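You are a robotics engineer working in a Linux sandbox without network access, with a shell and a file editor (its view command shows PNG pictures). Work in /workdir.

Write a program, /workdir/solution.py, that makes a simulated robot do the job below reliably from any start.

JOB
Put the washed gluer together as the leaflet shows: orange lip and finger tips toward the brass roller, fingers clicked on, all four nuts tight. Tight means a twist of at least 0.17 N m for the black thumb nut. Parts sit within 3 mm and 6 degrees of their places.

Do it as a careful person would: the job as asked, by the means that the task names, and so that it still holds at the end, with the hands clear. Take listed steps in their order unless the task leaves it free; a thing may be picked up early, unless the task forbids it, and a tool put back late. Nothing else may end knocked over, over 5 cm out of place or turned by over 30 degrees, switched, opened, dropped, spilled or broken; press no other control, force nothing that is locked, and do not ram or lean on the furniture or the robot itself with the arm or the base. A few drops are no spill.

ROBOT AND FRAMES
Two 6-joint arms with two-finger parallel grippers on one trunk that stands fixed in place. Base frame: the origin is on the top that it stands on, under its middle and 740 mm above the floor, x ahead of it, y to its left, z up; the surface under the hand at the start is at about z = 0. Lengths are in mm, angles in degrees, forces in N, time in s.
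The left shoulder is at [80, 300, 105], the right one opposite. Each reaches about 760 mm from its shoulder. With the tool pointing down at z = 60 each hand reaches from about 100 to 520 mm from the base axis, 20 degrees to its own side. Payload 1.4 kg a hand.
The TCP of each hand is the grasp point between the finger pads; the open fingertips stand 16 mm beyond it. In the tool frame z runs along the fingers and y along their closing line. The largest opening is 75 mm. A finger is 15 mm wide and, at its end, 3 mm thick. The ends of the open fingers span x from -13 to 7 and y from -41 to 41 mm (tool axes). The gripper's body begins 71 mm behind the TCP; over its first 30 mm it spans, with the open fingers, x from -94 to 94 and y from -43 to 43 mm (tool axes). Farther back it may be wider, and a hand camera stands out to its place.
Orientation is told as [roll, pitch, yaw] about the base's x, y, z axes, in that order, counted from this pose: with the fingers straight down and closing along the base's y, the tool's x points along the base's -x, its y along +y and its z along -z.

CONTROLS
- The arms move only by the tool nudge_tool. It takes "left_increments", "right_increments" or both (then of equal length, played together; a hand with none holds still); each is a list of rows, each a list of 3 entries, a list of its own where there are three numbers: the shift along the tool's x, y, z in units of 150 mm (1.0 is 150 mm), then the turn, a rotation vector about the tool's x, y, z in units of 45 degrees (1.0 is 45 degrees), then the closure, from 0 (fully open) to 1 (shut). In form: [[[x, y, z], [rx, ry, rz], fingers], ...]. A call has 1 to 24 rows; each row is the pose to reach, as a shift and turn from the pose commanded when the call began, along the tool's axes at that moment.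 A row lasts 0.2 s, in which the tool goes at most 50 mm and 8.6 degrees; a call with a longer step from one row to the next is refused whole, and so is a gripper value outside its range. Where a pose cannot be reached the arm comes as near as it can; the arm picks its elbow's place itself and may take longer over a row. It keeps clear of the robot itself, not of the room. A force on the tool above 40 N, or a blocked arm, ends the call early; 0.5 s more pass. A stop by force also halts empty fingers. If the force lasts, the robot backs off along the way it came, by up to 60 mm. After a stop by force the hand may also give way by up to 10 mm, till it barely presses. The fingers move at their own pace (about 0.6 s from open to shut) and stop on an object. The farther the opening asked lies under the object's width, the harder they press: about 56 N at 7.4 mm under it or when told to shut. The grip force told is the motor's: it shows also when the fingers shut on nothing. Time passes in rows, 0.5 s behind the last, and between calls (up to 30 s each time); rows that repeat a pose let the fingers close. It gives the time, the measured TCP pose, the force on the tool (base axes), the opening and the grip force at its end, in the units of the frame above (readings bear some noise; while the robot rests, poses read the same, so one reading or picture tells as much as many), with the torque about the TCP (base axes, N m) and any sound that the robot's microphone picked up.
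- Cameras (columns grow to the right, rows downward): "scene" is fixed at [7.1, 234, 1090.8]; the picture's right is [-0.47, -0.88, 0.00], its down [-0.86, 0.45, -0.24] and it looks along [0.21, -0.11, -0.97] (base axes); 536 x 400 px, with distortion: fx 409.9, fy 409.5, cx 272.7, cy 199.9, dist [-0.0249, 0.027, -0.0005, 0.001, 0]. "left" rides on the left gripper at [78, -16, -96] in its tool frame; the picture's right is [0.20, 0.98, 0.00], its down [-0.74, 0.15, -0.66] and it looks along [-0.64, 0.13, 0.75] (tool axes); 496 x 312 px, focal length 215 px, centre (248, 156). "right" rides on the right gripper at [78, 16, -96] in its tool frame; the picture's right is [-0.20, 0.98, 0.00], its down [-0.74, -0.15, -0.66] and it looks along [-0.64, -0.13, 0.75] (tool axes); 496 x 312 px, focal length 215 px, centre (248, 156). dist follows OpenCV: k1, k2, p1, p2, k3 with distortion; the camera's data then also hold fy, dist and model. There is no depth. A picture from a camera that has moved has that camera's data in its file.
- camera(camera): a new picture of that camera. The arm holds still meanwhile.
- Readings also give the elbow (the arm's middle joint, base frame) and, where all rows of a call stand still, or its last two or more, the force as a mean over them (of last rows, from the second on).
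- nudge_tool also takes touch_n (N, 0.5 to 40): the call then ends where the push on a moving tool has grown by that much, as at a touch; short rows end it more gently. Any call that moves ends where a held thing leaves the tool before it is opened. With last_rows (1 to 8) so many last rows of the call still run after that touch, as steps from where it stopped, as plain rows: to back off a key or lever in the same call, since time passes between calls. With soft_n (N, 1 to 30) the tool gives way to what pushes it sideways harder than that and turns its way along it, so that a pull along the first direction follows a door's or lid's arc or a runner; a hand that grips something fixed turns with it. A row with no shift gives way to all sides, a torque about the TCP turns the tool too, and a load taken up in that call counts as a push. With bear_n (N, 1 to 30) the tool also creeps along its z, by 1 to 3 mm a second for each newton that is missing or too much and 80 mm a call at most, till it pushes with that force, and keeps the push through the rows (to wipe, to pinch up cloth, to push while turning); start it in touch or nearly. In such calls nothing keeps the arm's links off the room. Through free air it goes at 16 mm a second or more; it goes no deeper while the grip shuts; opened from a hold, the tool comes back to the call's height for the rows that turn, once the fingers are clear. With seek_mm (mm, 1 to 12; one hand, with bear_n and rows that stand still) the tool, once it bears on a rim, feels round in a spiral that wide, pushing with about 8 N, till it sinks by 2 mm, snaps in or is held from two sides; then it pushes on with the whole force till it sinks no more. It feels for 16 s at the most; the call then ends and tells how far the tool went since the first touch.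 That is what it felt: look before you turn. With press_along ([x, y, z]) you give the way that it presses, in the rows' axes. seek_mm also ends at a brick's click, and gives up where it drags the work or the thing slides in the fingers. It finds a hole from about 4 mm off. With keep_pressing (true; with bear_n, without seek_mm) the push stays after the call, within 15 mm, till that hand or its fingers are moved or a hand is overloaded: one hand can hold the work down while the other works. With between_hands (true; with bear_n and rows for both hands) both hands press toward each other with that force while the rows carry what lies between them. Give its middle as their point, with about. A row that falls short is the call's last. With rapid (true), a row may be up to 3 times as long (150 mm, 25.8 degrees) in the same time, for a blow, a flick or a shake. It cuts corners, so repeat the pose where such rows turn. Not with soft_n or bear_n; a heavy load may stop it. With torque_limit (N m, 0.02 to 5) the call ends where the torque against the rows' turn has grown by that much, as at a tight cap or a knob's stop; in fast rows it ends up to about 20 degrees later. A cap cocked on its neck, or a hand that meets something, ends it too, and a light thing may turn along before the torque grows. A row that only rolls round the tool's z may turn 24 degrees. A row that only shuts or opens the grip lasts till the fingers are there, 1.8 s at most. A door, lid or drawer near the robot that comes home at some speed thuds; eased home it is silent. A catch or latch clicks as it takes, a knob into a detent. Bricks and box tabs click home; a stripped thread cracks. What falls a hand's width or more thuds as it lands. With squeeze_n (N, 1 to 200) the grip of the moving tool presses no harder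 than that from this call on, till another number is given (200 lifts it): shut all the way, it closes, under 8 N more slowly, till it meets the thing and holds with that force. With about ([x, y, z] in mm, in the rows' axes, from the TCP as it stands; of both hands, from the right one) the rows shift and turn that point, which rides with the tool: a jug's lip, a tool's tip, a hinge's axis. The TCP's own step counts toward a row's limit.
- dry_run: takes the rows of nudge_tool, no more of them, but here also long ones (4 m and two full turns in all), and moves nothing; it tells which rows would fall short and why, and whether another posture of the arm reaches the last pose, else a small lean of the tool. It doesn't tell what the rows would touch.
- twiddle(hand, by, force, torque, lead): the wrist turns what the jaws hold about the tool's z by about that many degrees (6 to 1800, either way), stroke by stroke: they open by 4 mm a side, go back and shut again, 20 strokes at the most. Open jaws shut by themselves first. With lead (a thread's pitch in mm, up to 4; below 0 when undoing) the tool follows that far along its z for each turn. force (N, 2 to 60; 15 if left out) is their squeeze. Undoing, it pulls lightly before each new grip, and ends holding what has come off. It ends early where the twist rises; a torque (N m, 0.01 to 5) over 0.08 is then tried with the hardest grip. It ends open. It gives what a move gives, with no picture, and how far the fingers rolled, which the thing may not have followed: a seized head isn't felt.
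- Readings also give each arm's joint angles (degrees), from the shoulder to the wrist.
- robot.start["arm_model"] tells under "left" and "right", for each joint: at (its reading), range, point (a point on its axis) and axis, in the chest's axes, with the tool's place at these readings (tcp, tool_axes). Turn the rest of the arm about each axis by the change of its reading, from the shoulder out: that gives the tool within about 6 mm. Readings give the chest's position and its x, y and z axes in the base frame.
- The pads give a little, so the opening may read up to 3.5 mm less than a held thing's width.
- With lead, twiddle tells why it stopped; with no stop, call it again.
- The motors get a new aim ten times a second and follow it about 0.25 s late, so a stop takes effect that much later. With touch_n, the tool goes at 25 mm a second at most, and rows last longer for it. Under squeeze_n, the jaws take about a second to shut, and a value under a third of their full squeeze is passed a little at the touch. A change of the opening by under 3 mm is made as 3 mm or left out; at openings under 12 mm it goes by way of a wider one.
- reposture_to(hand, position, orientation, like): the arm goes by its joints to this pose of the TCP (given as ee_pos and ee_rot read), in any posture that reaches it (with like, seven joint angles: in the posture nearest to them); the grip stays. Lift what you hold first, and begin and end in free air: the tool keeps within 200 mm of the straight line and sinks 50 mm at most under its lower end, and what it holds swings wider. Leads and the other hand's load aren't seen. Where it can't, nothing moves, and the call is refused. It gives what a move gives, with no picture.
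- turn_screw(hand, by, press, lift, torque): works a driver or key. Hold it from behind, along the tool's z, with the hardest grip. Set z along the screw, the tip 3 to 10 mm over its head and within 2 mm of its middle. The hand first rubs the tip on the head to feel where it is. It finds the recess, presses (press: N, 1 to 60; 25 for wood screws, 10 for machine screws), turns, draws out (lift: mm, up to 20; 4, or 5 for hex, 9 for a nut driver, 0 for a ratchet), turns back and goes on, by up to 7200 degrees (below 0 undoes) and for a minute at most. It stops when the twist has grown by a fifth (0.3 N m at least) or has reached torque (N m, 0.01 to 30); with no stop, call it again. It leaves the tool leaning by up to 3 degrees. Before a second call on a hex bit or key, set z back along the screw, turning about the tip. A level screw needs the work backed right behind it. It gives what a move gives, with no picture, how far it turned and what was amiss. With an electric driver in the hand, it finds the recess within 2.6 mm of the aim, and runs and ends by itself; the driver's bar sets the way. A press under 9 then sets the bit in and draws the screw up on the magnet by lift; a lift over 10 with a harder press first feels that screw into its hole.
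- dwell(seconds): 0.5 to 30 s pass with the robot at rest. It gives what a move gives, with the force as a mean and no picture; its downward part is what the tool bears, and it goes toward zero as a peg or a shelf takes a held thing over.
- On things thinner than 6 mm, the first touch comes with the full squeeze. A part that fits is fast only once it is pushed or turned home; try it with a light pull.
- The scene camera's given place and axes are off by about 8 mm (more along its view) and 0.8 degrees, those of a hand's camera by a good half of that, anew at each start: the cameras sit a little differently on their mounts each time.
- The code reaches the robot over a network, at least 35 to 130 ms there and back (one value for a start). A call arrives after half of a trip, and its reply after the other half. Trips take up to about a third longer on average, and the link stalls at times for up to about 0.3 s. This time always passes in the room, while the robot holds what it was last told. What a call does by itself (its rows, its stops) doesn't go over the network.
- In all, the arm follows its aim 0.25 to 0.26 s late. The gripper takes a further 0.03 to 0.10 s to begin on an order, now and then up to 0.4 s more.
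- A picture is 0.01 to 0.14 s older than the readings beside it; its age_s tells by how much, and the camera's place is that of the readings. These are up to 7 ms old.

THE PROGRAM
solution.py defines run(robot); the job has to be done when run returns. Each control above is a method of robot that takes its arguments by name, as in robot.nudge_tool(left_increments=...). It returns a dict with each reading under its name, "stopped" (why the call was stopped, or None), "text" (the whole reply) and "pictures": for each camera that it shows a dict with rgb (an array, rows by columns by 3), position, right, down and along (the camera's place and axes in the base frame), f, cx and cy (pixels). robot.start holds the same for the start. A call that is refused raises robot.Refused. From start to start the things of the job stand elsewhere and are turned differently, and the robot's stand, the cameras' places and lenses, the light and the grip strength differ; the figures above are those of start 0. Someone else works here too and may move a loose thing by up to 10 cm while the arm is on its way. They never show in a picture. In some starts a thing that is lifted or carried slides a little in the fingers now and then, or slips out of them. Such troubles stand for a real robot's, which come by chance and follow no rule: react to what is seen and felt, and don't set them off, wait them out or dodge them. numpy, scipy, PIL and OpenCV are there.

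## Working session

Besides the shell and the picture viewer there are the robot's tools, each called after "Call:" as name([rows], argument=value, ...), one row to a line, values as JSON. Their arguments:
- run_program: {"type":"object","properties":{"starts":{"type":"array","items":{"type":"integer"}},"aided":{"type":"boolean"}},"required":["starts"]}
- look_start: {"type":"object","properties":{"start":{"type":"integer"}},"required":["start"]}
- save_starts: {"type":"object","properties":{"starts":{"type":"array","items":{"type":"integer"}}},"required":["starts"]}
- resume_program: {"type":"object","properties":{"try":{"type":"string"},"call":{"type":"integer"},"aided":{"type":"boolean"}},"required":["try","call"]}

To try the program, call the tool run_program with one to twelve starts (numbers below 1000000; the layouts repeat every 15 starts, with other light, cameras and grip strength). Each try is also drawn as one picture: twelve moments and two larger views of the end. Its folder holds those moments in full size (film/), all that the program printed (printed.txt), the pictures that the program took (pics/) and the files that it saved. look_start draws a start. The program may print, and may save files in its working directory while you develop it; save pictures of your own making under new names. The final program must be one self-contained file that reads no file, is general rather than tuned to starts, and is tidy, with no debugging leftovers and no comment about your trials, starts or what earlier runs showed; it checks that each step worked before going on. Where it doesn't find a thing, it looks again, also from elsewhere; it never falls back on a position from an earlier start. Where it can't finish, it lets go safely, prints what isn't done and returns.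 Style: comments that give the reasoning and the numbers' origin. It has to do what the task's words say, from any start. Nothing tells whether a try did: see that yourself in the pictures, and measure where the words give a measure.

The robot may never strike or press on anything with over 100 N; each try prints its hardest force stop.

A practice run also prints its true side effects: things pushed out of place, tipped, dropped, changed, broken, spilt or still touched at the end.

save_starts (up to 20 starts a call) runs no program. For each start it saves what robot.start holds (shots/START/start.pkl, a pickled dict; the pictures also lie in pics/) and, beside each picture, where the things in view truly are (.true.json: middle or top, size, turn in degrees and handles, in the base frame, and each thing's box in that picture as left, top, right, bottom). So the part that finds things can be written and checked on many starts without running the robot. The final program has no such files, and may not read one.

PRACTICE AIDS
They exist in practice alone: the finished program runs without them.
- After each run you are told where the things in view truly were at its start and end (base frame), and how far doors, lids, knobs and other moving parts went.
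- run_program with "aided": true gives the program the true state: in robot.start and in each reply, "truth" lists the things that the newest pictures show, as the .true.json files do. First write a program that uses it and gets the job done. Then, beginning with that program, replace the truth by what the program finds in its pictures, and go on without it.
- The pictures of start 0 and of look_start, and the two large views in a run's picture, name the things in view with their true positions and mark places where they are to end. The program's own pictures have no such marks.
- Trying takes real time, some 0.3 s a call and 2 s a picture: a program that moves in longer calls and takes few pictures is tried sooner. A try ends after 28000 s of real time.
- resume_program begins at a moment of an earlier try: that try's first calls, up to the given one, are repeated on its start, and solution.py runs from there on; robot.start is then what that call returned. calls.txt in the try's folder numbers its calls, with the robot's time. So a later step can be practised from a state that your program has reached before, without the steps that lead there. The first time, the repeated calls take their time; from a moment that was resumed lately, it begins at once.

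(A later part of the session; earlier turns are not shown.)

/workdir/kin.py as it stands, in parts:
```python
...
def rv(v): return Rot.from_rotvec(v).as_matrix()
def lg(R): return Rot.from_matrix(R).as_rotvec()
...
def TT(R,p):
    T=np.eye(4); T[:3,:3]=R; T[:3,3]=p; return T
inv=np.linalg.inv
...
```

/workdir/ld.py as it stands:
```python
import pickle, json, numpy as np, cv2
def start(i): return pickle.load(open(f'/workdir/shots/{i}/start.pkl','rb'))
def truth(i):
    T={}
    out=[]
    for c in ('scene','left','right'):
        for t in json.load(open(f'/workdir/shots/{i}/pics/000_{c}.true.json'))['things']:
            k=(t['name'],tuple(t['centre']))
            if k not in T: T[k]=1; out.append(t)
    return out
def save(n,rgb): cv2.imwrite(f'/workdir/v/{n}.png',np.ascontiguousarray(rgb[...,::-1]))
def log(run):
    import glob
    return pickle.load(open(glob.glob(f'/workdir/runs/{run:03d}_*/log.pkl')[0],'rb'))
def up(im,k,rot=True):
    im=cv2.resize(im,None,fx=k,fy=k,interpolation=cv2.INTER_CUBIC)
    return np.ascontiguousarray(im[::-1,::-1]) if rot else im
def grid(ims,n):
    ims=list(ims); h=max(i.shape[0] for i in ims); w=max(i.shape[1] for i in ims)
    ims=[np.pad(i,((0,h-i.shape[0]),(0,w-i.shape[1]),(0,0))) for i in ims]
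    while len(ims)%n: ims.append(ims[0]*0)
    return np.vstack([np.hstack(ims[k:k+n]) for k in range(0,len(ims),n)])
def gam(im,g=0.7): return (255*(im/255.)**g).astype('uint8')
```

View /workdir/v/a.png

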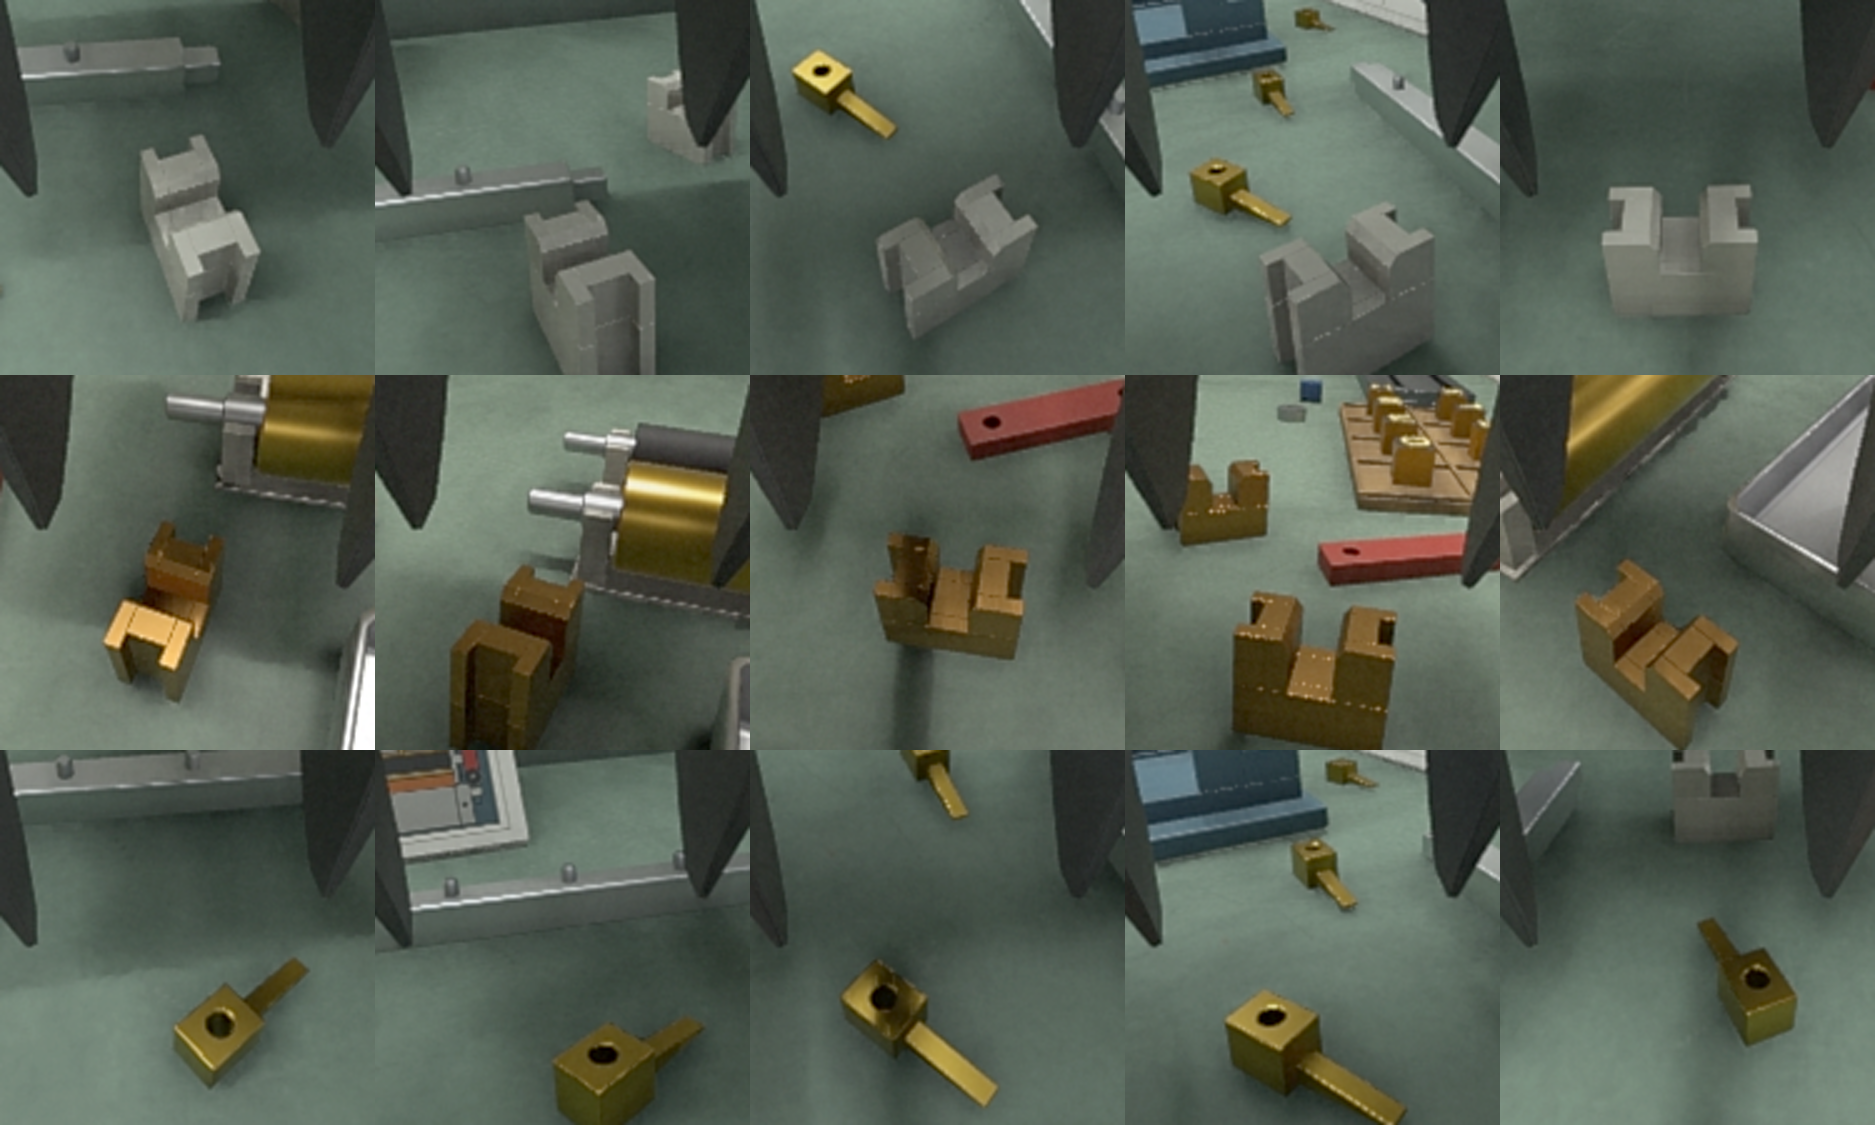

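View /workdir/v/b.png

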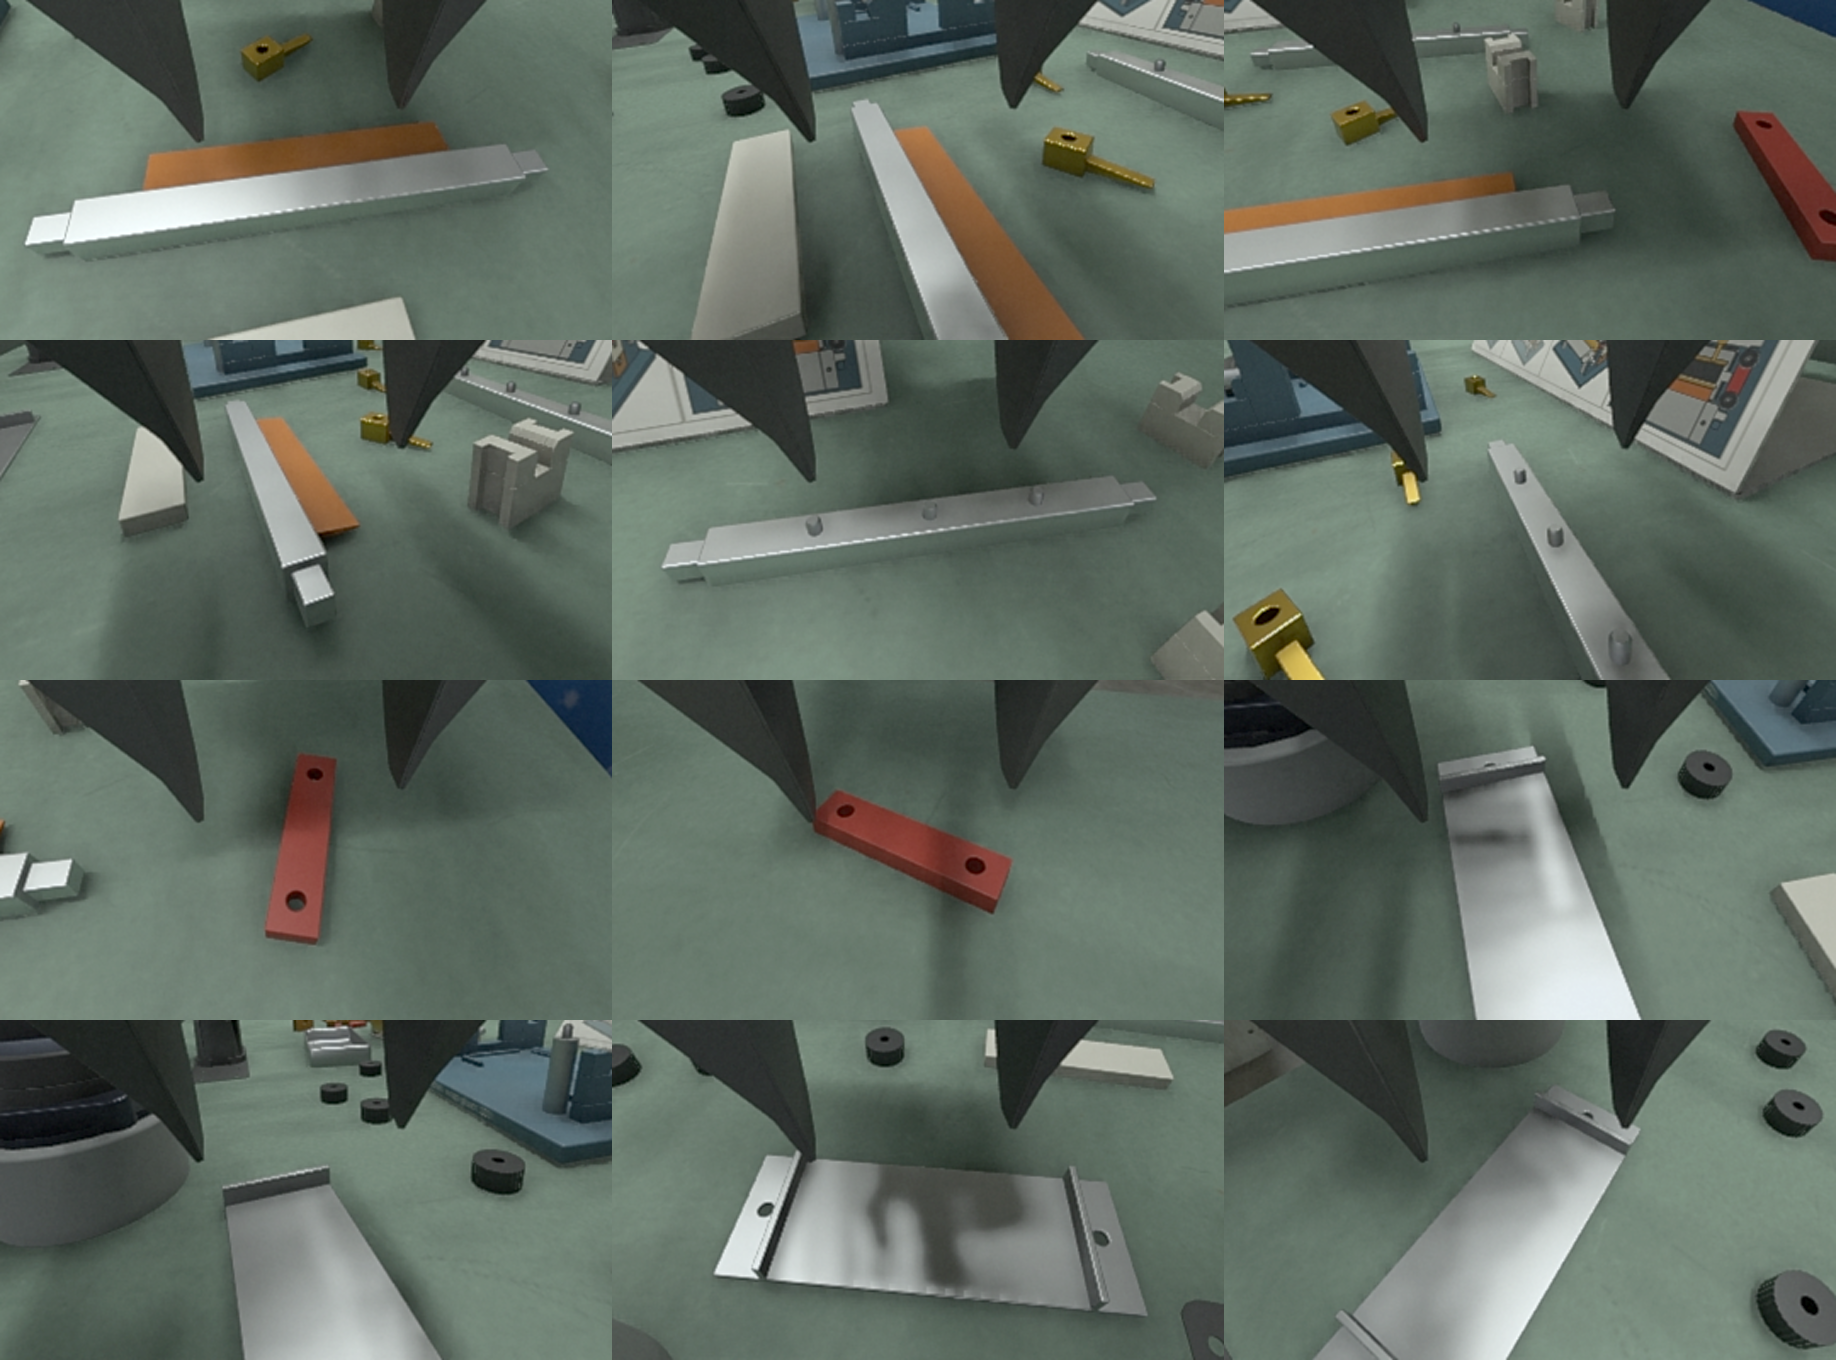

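```bash
cd /workdir; python3 -c "
from ld import *
L=log(5)
save('b',grid([up(gam(L[i]['pic']['rgb'][0:200,70:430]),1.7) for i in (64,66,67,68,69,70,72,73,74)],3))"
```

```text
(no output)
```

View /workdir/v/b.png

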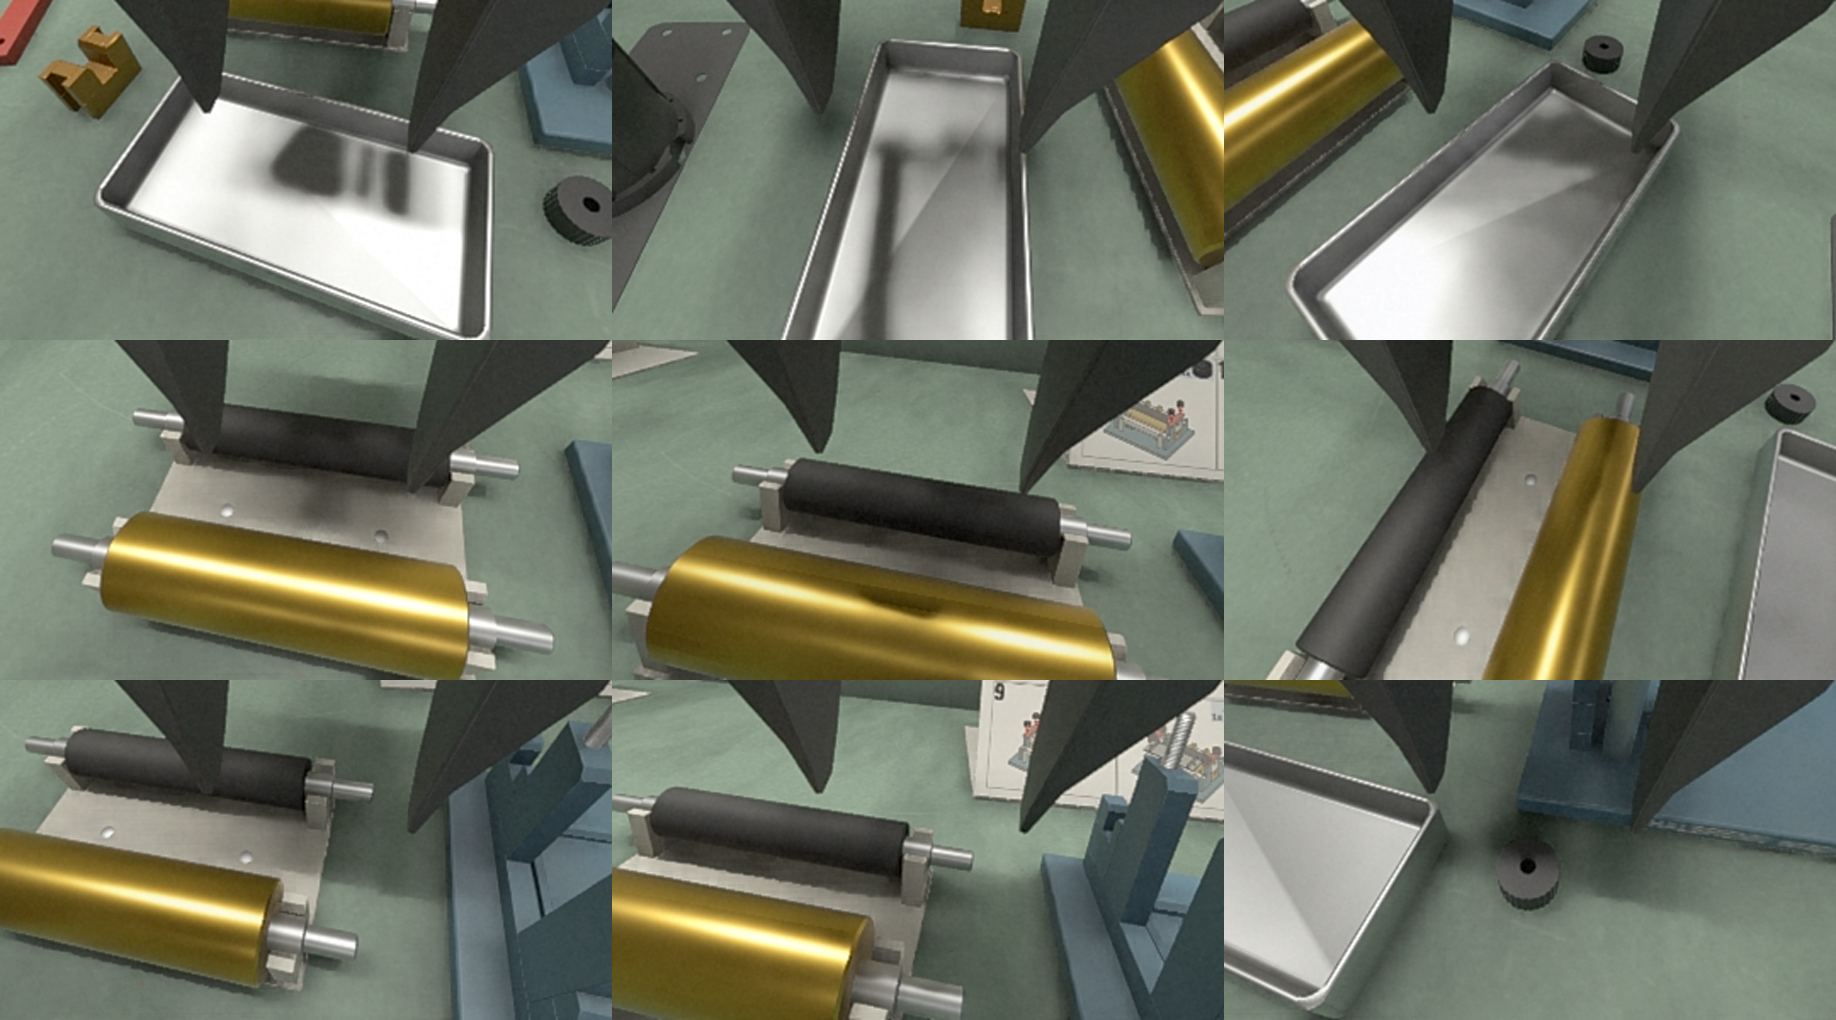

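```bash
cd /workdir; cat > meas.py <<'E'
# development tool: parametric wire models fitted to many pictures at once
import numpy as np, cv2, scipy.sparse as sp
from scipy.spatial import ConvexHull
from kin import *
from ld import *
class PS:
    def __init__(s): s.V=[]; s.hulls=[]; s.cyls=[]; s.rings=[]; s.extra=[]; s.noedge=set()
    def add(s,P): n=len(s.V); s.V+= [np.array(p,float) for p in P]; return list(range(n,len(s.V)))
    def hull(s,P,edges=True):
        if not edges: s.noedge.add(len(s.hulls))
        s.hulls.append(s.add(P))
    def box(s,x,y,z): s.hull([(a,b,c) for a in x for b in y for c in z])
    def xz(s,poly,y): s.hull([(a,b,c) for a,c in poly for b in y])
    def yz(s,poly,x): s.hull([(a,b,c) for b,c in poly for a in x])
    def xy(s,poly,z): s.hull([(a,b,c) for a,b in poly for c in z])
    def line(s,a,b): s.extra.append(s.add([a,b]))
    def cyl(s,c0,c1,r,ends=(1,1)):
        c0=np.array(c0,float);c1=np.array(c1,float); k=np.argmax(abs(c1-c0)); E=np.eye(3)
        s.cyls.append(s.add([c0,c1,c0+r*E[(k+1)%3],c0+r*E[(k+2)%3]])+[ends])
    def ring(s,c,r):
        c=np.array(c,float); s.rings.append(s.add([c,c+[r,0,0],c+[0,r,0]]))
    def finish(s,step=2.5):
        V=s.V=np.array(s.V); s.planes=[]; I=[];W=[];Tn=[]; flat=[]
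        def seg(a,b,keep=False):
            L=np.linalg.norm(V[b]-V[a]); n=max(1,int(round(L/step)))
            if L<1.5: return
            for f in (np.arange(n)+.5)/n: I.append([a,b,a,a]); W.append([1-f,f,0,0]); Tn.append((V[b]-V[a])/L); flat.append(keep)
        for k,h in enumerate(s.hulls):
            H=ConvexHull(V[h]); s.planes.append(H.equations[np.unique(np.round(H.equations,4),axis=0,return_index=True)[1]])
            if k in s.noedge: continue
            for i in range(len(H.simplices)):
                for j in H.neighbors[i]:
                    if j>i and H.equations[i,:3]@H.equations[j,:3]<0.95:
                        a,b=sorted(set(H.simplices[i])&set(H.simplices[j])); seg(h[a],h[b])
        for a,b in s.extra: seg(a,b,True)
        def circ(c,a,b,c1,keep):
            r=np.linalg.norm(V[a]-V[c]); n=max(12,int(6.28*r/step))
            for t in np.arange(n)*2*np.pi/n:
                co,si=np.cos(t),np.sin(t); I.append([c,a,b,c1]); W.append([-co-si,co,si,1]); Tn.append((-si*(V[a]-V[c])+co*(V[b]-V[c]))/r); flat.append(keep)
        for c0,c1,a,b,ends in s.cyls:
            if ends[0]: circ(c0,a,b,c0,True)
            if ends[1]: circ(c0,a,b,c1,True)
            t=np.arange(16)*np.pi/8; P=V[c0]+np.outer(np.cos(t),V[a]-V[c0])+np.outer(np.sin(t),V[b]-V[c0])
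            H=ConvexHull(np.vstack([P,P+V[c1]-V[c0]])); s.planes.append(H.equations[np.unique(np.round(H.equations,4),axis=0,return_index=True)[1]])
        for c,a,b in s.rings: circ(c,a,b,c,True)
        I=np.array(I);W=np.array(W);Tn=np.array(Tn); P=(V[I]*W[...,None]).sum(1)
        u=np.cross(Tn,[.31,.57,.76]); u/=np.linalg.norm(u,axis=1)[:,None]; v=np.cross(Tn,u)
        t=(np.arange(24)+.37)*np.pi/12; Q=P[:,None]+.2*(u[:,None]*np.cos(t)[:,None]+v[:,None]*np.sin(t)[:,None])
        ins=np.zeros(Q.shape[:2],bool)
        for pl in s.planes: ins|=((Q@pl[:,:3].T+pl[:,3])<0).all(-1)
        n=ins.sum(1); ok=((abs(n-12)>1)|np.array(flat))&(n<23)
        s.I,s.W,s.Tn=I[ok],W[ok],Tn[ok]; s.step=step; return s
    def samples(s,eye):
        V=s.V; I=[s.I];W=[s.W];Tn=[s.Tn]
        for c0,c1,a,b,_ in s.cyls:
            r=np.linalg.norm(V[a]-V[c0]); e=np.array([(eye-V[c0])@(V[a]-V[c0]),(eye-V[c0])@(V[b]-V[c0])])/r
            if np.hypot(*e)<=r*1.05: continue
            L=np.linalg.norm(V[c1]-V[c0]); n=max(1,int(L/s.step)); f=(np.arange(n)+.5)/n
            for sg in (1,-1):
                t=np.arctan2(e[1],e[0])+sg*np.arccos(r/np.hypot(*e)); co,si=np.cos(t),np.sin(t)
                I.append(np.tile([c0,a,b,c1],(n,1))); W.append(np.c_[1-f-co-si,f*0+co,f*0+si,f]); Tn.append(np.tile((V[c1]-V[c0])/L,(n,1)))
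        I=np.vstack(I);W=np.vstack(W);Tn=np.vstack(Tn); P=(V[I]*W[...,None]).sum(1)
        ok=~s.hides(eye,P); return I[ok],W[ok],P[ok],Tn[ok]
    def hides(s,eye,P,m=0.08):
        hid=np.zeros(len(P),bool)
        for pl in s.planes:
            a=pl[:,:3]@eye+pl[:,3]+m; d=(P-eye)@pl[:,:3].T; d[d==0]=1e-12; t=-a/d
            hid|=np.where(d<0,t,0).max(1)<np.minimum(np.where(d>0,t,1).min(1),1)
        return hid
def campose(p): return TT(Rot.from_matrix(np.c_[p['right'],p['down'],p['along']]).as_matrix(),p['position'])
K0=np.array([214.9,247.5,155.5])
def proj(X,K=K0): return X[:,:2]/X[:,2:]*K[0]+K[1:3]
def fimg(rgb): return cv2.GaussianBlur(((rgb/255.)**.7*255).astype('float32'),(0,0),.5)
def peaks(im,uv,n,R):
    t=np.arange(-R-1,R+1.01,.5); tg=np.c_[-n[:,1],n[:,0]]; pr=0
    for o in (-1,0,1):
        q=(uv[:,None]+t[:,None]*n[:,None]+o*tg[:,None]).astype('float32'); pr=pr+cv2.remap(im,q[...,0],q[...,1],cv2.INTER_CUBIC,borderMode=cv2.BORDER_REPLICATE)/3
    g=np.linalg.norm(pr[:,2:]-pr[:,:-2],axis=2); t=t[2:-2]
    a,b,c=g[:,:-2],g[:,1:-1],g[:,2:]; pk=(b>a)&(b>=c)&(b>4)
    sc=np.where(pk,np.minimum(b,25)**.7*np.exp(-.5*(t/(R*.6))**2),0); k=sc.argmax(1); i=np.arange(len(k))
    off=t[k]+.25*(a[i,k]-c[i,k])/np.minimum(a[i,k]-2*b[i,k]+c[i,k],-1e-6)
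    return off,np.where(sc[i,k]>0,np.minimum(b[i,k]/15,1),0)
def fingermask(logs):
    S=np.array([l['pic']['rgb'].mean(2) for l in logs]); m=(np.percentile(S,85,axis=0)<75)
    m[:100]=0
    n,lab,st,_=cv2.connectedComponentsWithStats(m.astype('uint8')); m=lab==(1+st[1:,4].argmax())
    return cv2.dilate(m.astype('uint8'),np.ones((7,7),'uint8'))>0
def visible(S,M,mask,K=K0):
    eye=inv(M)[:3,3]; I,W,P,Tn=S.samples(eye); X=P@M[:3,:3].T+M[:3,3]
    ok=X[:,2]>20; I,W,P,Tn,X=I[ok],W[ok],P[ok],Tn[ok],X[ok]; uv=proj(X,K); d=proj(X+.1*Tn@M[:3,:3].T,K)-uv
    ok=(uv>3).all(1)&(uv<[492,308]).all(1)&(np.linalg.norm(d,axis=1)>1e-3)
    if mask is not None: ok[ok]&=~mask[uv[ok,1].round().astype(int),uv[ok,0].round().astype(int)]
    n=np.c_[-d[:,1],d[:,0]]/np.maximum(np.linalg.norm(d,axis=1),1e-9)[:,None]
    return I[ok],W[ok],X[ok],uv[ok],n[ok]
def dT(x): return TT(rv(x[3:]),x[:3])
def bundle(build,par,views,free,Rs=(4,3,2,2,1.5,1.5),prior=(6,.05),freeK=False,psig=1.0,K=None,verbose=True):
    """views: dicts with im, mask, M (model->camera), M0 prior"""
    par=dict(par); p0=dict(par); K=K0.copy() if K is None else K
    for R in Rs:
        S=build(par).finish(); dV=[]
        for k in free: q=dict(par); q[k]+=.01; dV.append((np.array(build(q).V)-S.V)/.01)
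        dV=np.array(dV).reshape(len(free),len(S.V),3); nf=len(free); N=nf+3+6*len(views); H=np.zeros((N,N)); g=np.zeros(N); rs=[]
        for j,v in enumerate(views):
            M=v['M']; I,W,X,uv,n=visible(S,M,v['mask'],K); ix=np.r_[np.arange(nf+3),nf+3+6*j+np.arange(6)]
            if len(X):
                off,w=peaks(v['im'],uv,n,R)
                a=K[0]/X[:,2:]*np.c_[n,-(n*X[:,:2]).sum(1)/X[:,2]]
                J=np.c_[np.einsum('fnc,nc->nf',(dV[:,I]*W[None,...,None]).sum(2),a@M[:3,:3]),(n*X[:,:2]).sum(1)/X[:,2],n,a,np.cross(X,a)]
                w=w/(1+(off/(R*.3))**2)**2; H[np.ix_(ix,ix)]+=J.T@(J*w[:,None])*4; g[ix]+=J.T@(w*off)*4
                v['fit']=((abs(off)<.7)&(w>0)).mean(); rs.append(off[w>.2])
            D=v['M0']@inv(M); e=np.r_[D[:3,3],lg(D[:3,:3])]; pw=1/np.repeat(prior,3)**2; ix=ix[-6:]; H[ix,ix]+=pw; g[ix]+=pw*e
        for i,k in enumerate(free): H[i,i]+=1/psig**2*3; g[i]+=(p0[k]-par[k])/psig**2*.3
        for i in range(3): H[nf+i,nf+i]+=1 if freeK else 1e9
        x=np.linalg.solve(H,g)
        for i,k in enumerate(free): par[k]+=x[i]
        K=K+x[nf:nf+3]
        for j,v in enumerate(views): v['M']=dT(x[nf+3+6*j:][:6])@v['M']
    if verbose:
        C=np.sqrt(np.diag(inv(H))); print(', '.join(f'{k}={par[k]:.2f}({C[i]:.2f})' for i,k in enumerate(free)),'K',K.round(2),'rms',np.concatenate(rs).std().round(2),'fit',[round(float(v.get('fit',0)),2) for v in views])
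    return par
def overlay(S,v,k=3,crop=None,pad=12):
    I,W,X,uv,n=visible(S,v['M'],v['mask']); im=cv2.resize(np.clip(v['im'],0,255).astype('uint8'),None,fx=k,fy=k,interpolation=cv2.INTER_CUBIC)
    for p in uv: cv2.circle(im,tuple((((p+.5)*k-.5)*16).astype(int)),13,(255,0,60),-1,cv2.LINE_AA,4)
    if crop is None and len(uv): a=np.maximum(uv.min(0)-pad,0).astype(int); b=(uv.max(0)+pad).astype(int); crop=(a[0],a[1],b[0],b[1])
    if crop: im=im[int(crop[1]*k):int(crop[3]*k),int(crop[0]*k):int(crop[2]*k)]
    return np.ascontiguousarray(im[::-1,::-1])
E
cat > t1.py <<'E'
from meas import *
from scipy.optimize import least_squares
L=log(5)
def px(X,Y,tile): X-=924*(tile%2); Y-=572*(tile//2); return np.array([459.5-(X+.5)/2.2,259.5-(Y+.5)/2.2])
# name: studs sPP = (+x,+y) ...
obs={12:(0,dict(sPP=(335,377),sMP=(541,415),pP=(643,422),sPM=(464,40),sMM=(575,50),bPP=(260,497),bPM=(397,165),cPP=(266,399),cPM=(402,107),rPM=(426,225),rMM=(566,246))),
13:(1,dict(sPP=(1204,548),pP=(1576,556),sPM=(1372,79),sMM=(1494,96),cPM=(1306,148),rPM=(1337,277),rMM=(1487,301),rPP=(1288,428),rMP=(1471,464))),
14:(2,dict(sPM=(411,805),sMM=(549,827),pM=(626,951),cPM=(330,880),rPM=(348,1047),rMM=(541,1090))),
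15:(3,dict(sPM=(1284,826),sMM=(1471,858),pM=(1593,1046),cPM=(1165,950))),
17:(4,dict(sPP=(205,1558),sMM=(712,1459),pM=(738,1613),bPP=(177,1652),bMM=(819,1700),rPP=(360,1620),rPM=(494,1540),rMM=(607,1672))),
19:(0,dict(sPP=(476,226),sMP=(444,376),bPP=(448,268),rPP=(580,335),rPM=(751,360),rMP=(576,522))),
21:(1,dict(sPP=(1162,252),sMP=(1046,374),sPM=(1673,324),sMM=(1745,500),rPP=(1318,394),rPM=(1481,427))),
23:(2,dict(sPP=(23,828),sPM=(474,889),sMM=(435,1028),bPM=(526,1005),rPP=(206,992),rPM=(361,1028))),
25:(3,dict(sPM=(1323,765),pM=(1143,942),pP=(975,813),bMM=(1184,1138),bPM=(1411,872),bMP=(931,888))),
26:(4,dict(sMP=(376,1420),sPP=(518,1403),pP=(283,1557),bMP=(246,1604),rPP=(597,1672))),
29:(5,dict(sPM=(1369,1433),sMM=(1400,1592),bPM=(1408,1496),rPP=(1078,1600),rPM=(1264,1569)))}
names=sorted({k for t,o in obs.values() for k in o}); vs=list(obs)
C0=[campose(L[i]['pic']) for i in vs]
def f(x):
    P=x[:3*len(names)].reshape(-1,3); D=x[3*len(names):].reshape(-1,6); r=[]
    for j,i in enumerate(vs):
        M=inv(C0[j]@dT(D[j])); t,o=obs[i]
        for k,(X,Y) in o.items(): r+=list(proj((M[:3,:3]@P[names.index(k)]+M[:3,3])[None])[0]-px(X,Y,t))
        r+=list(D[j]/[5,5,5,.05,.05,.05])
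    for k in names:
        if k[0]=='b': r.append((P[names.index(k),2]-10)*2)
    return np.array(r)
x=np.r_[np.tile([350,60,50.],len(names)),np.zeros(6*len(vs))]
s=least_squares(f,x,loss='soft_l1'); print(s.cost)
P=s.x[:3*len(names)].reshape(-1,3)
for k,p in zip(names,P): print(k,p.round(1))
D=s.x[3*len(names):].reshape(-1,6)
for i,d in zip(vs,D): print(i,d[:3].round(1),np.degrees(d[3:]).round(1))
pickle.dump({i:C0[j]@dT(D[j]) for j,i in enumerate(vs)},open('t1.pkl','wb'))
E
python3 t1.py
```

```text
29.925846068075465
bMM [260.3 -60.2  10.2]
bMP [253.4 162.8  10. ]
bPM [433.3 -55.6   9.8]
bPP [424.  169.9  10. ]
cPM [422.9 -33.2  60.5]
cPP [ 575.2   54.1 -259.2]
pM [291.2 -14.9  67.8]
pP [286.6 126.9  63.9]
rMM [315.   18.2  20.5]
rMP [313.9  94.1   9.7]
rPM [395.7  17.   16.8]
rPP [395.1  97.   14.5]
sMM [328.2 -31.8 108.5]
sMP [323.8 147.3 103.9]
sPM [383.5 -30.8 109.3]
sPP [379.9 148.7 103.6]
12 [-0.7  1.3  0.6] [0.2 0.8 0. ]
13 [-0.3  5.8  0.7] [1.4 1.1 0.5]
14 [ 2.4 -0.8 -1.5] [0.6 0.5 1. ]
15 [ 4.1 -0.2 -1.4] [ 1.2 -0.1  2. ]
17 [ 1.1 -4.  -0.7] [-0.5  0.9  0.5]
19 [ 0.4 -2.   2.2] [ 0.  -0.2  0.1]
21 [-0.   0.3  0.9] [-0.2  0.8  0.3]
23 [-1.3  1.1  3.8] [-0.3  1.4  0.8]
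25 [ 1.2  1.1 -4. ] [-0.8 -2.  -5.5]
26 [ 0.4  0.  -2.4] [ 2.4 -0.5 -4.8]
29 [ 0.1 -8.9 -3.6] [-3.8  0.1 -4.1]
```

```bash
cd /workdir; python3 -c "
from ld import *
L=log(5)
def en(im): 
    im=im.astype(float); return np.clip((im-20)*2.0,0,255).astype('uint8')
save('a',grid([up(en(L[15]['pic']['rgb'][0:150,135:370]),4),up(en(L[27]['pic']['rgb'][0:150,135:370]),4),up(gam(L[12]['pic']['rgb'][0:110,145:355],1),4.4),up(en(L[22]['pic']['rgb'][0:110,145:355]),4.4)],2))"
```

```text
(no output)
```

View /workdir/v/a.png

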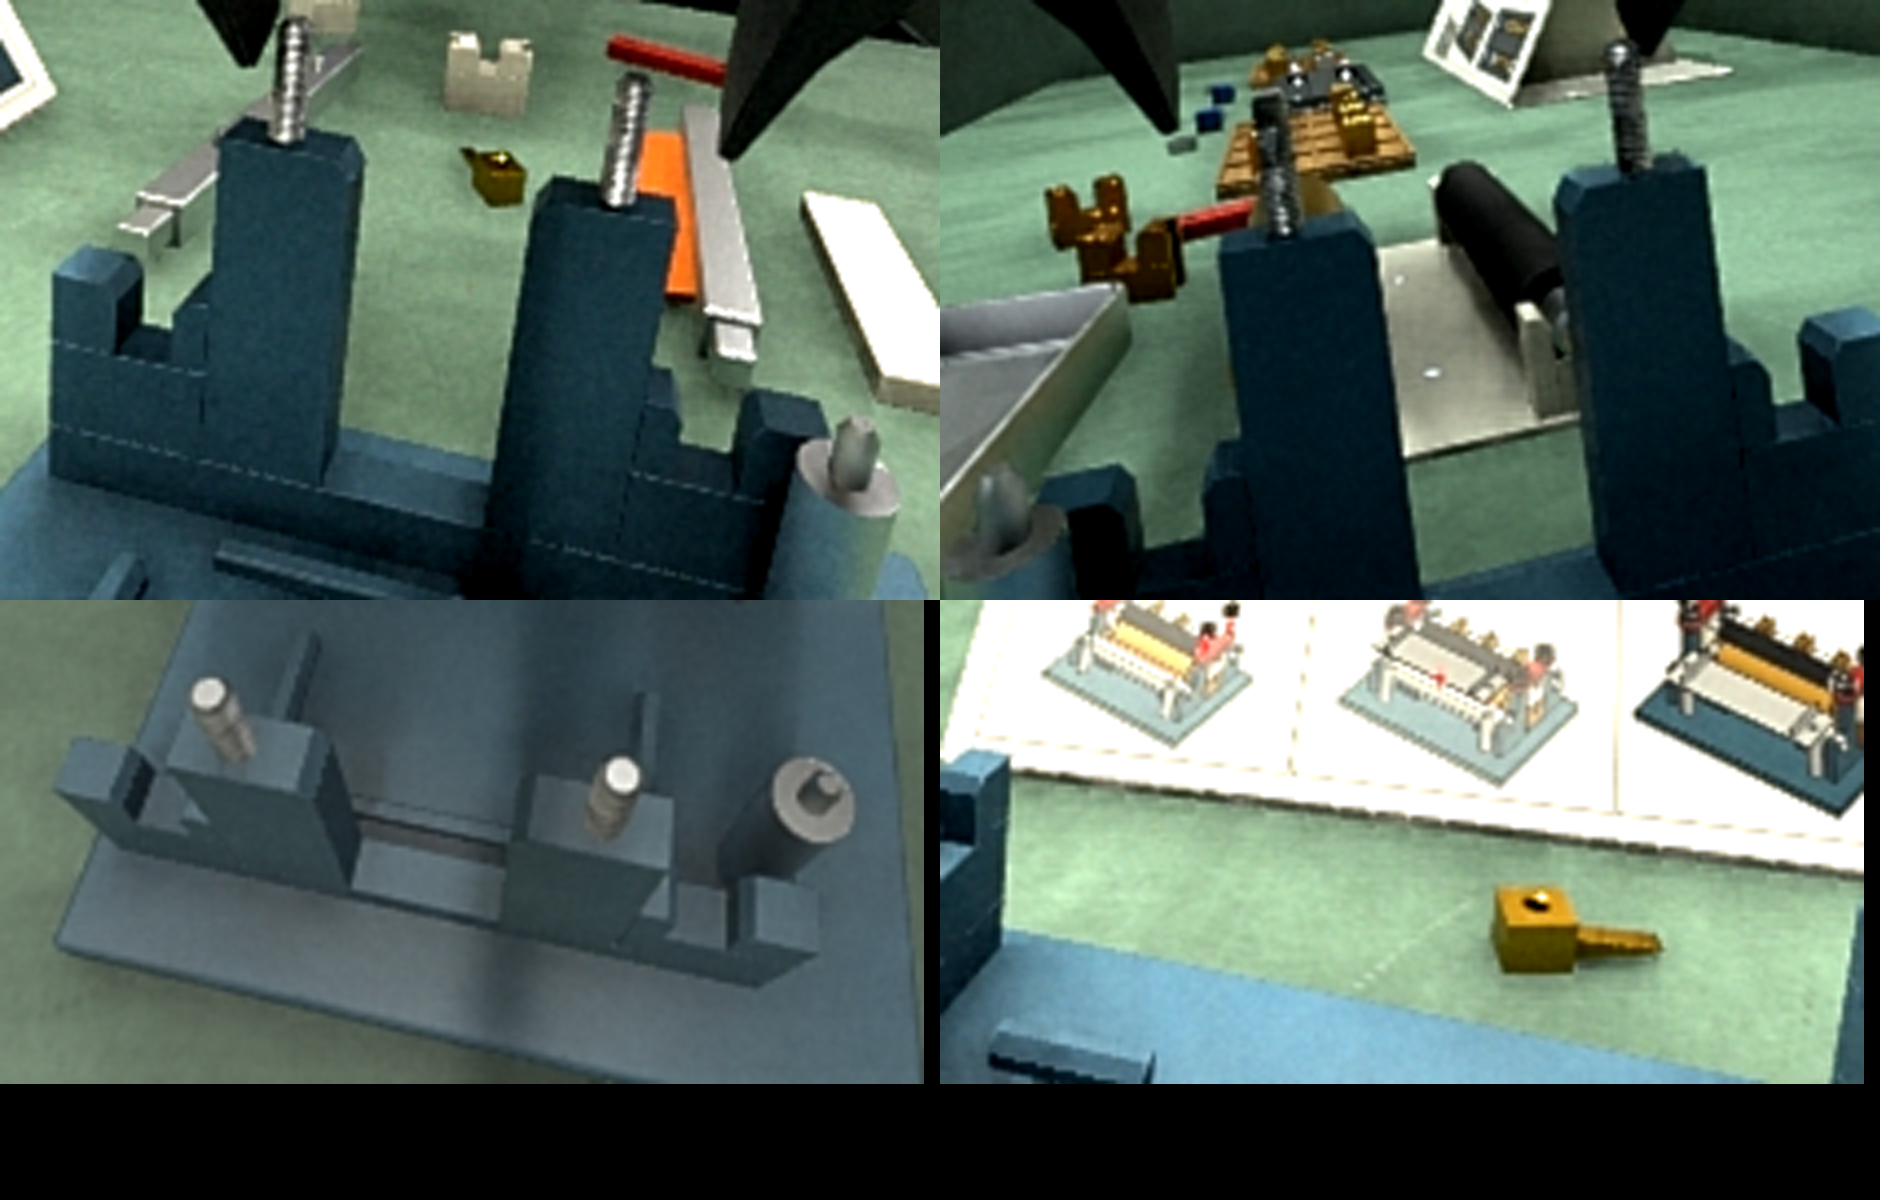

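```bash
cd /workdir; cat > fm.py <<'E'
from meas import *
FP=dict(bx0=-97,bx1=75,by=112,bz=10,yi=84,yo=96,sill=24,xi=14,xo=38,top=85,ch=3,chz=4,sx=28,sy=90,sr=3,sz=106,
 fa=45,fb=57,fe=68,ff=42,ft=56,na=-45,nb=-57,ne=-68,nf=36,nt=50,c2=2.5,c2z=3,px=-65,py=71,pr=8,pz=56,qr=3,qz=64,
 r0=39,r1=42,ry0=38,ry1=64,rz=14,e0=76,e1=79,ex=30)
def frame(p):
    g=type('o',(),p); S=PS()
    S.box((g.bx0,g.bx1),(-g.by,g.by),(0,g.bz))
    for s in (1,-1):
        y=(s*g.yi,s*g.yo)
        S.box((g.ne,g.fe),y,(g.bz,g.sill))
        for t,a,b,e,f,h in ((1,g.fa,g.fb,g.fe,g.ff,g.ft),(-1,g.na,g.nb,g.ne,g.nf,g.nt)):
            S.xz([(t*g.xi,g.sill),(t*g.xo,g.sill),(t*g.xo,g.top),(t*(g.xi+g.ch),g.top),(t*g.xi,g.top-g.chz)],y)
            S.box((t*g.xo,e),y,(g.sill,f))
            S.xz([(t*g.xo,f),(a,f),(a,h-g.c2z),(a-t*g.c2,h),(t*g.xo,h)],y)
            S.xz([(e,f),(b,f),(b,h-g.c2z),(b+t*g.c2,h),(e,h)],y)
            S.cyl((t*g.sx,s*g.sy,g.top),(t*g.sx,s*g.sy,g.sz),g.sr)
            S.box((t*g.r0,t*g.r1),(s*g.ry0,s*g.ry1),(g.bz,g.rz))
        S.box((-g.ex,g.ex),(s*g.e0,s*g.e1),(g.bz,g.rz))
        S.cyl((g.px,s*g.py,g.bz),(g.px,s*g.py,g.pz),g.pr)
        S.cyl((g.px,s*g.py,g.pz),(g.px,s*g.py,g.qz),g.qr,(1,0))
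    return S
E
cat > t2.py <<'E'
from fm import *
L=log(5); C=pickle.load(open('t1.pkl','rb'))
mask={s:fingermask([l for l in L if l['side']==s]) for s in ('left','right')}
pickle.dump(mask,open('mask5.pkl','wb'))
# frame pose from studs
W=TT(Rz(1.4)@Rx(-1.5),[353.9,56,0])
V=[dict(im=fimg(L[i]['pic']['rgb']),mask=mask[L[i]['side']],M=inv(C[i])@W,M0=inv(C[i])@W,i=i) for i in C]
p=bundle(frame,FP,V,[],Rs=(6,5,4))
free=[k for k in FP if k not in('sy','ch','chz','c2','c2z','qz')]
p=bundle(frame,p,V,free,Rs=(6,5,4,4,3,3),psig=2)
S=frame(p).finish(); pickle.dump((p,V),open('t2.pkl','wb'))
save('a',grid([overlay(S,V[k],3,(120,0,400,220)) for k in (0,3,6,8)],2))
E
python3 t2.py
```

```text
 K [214.9 247.5 155.5] rms 0.67 fit [0.4, 0.5, 0.45, 0.4, 0.4, 0.44, 0.42, 0.43, 0.51, 0.44, 0.4]
bx0=-98.40(0.06), bx1=74.41(0.06), by=113.86(0.05), bz=2.36(0.19), yi=85.05(0.03), yo=94.70(0.03), sill=13.97(0.19), xi=15.05(0.02), xo=37.75(0.03), top=78.19(0.19), sx=28.01(0.03), sr=2.72(0.02), sz=98.38(0.20), fa=44.76(0.06), fb=55.48(0.05), fe=67.84(0.05), ff=32.50(0.21), ft=46.27(0.20), na=-44.50(0.05), nb=-55.08(0.05), ne=-67.62(0.06), nf=31.82(0.21), nt=45.75(0.20), px=-65.57(0.04), py=71.79(0.05), pr=6.98(0.02), pz=51.17(0.20), qr=2.74(0.04), r0=39.27(0.04), r1=42.89(0.04), ry0=39.59(0.10), ry1=64.41(0.17), rz=5.25(0.19), e0=75.31(0.04), e1=78.97(0.04), ex=29.99(0.09) K [214.9 247.5 155.5] rms 0.36 fit [0.83, 0.82, 0.81, 0.86, 0.84, 0.85, 0.88, 0.88, 0.83, 0.83, 0.78]
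```

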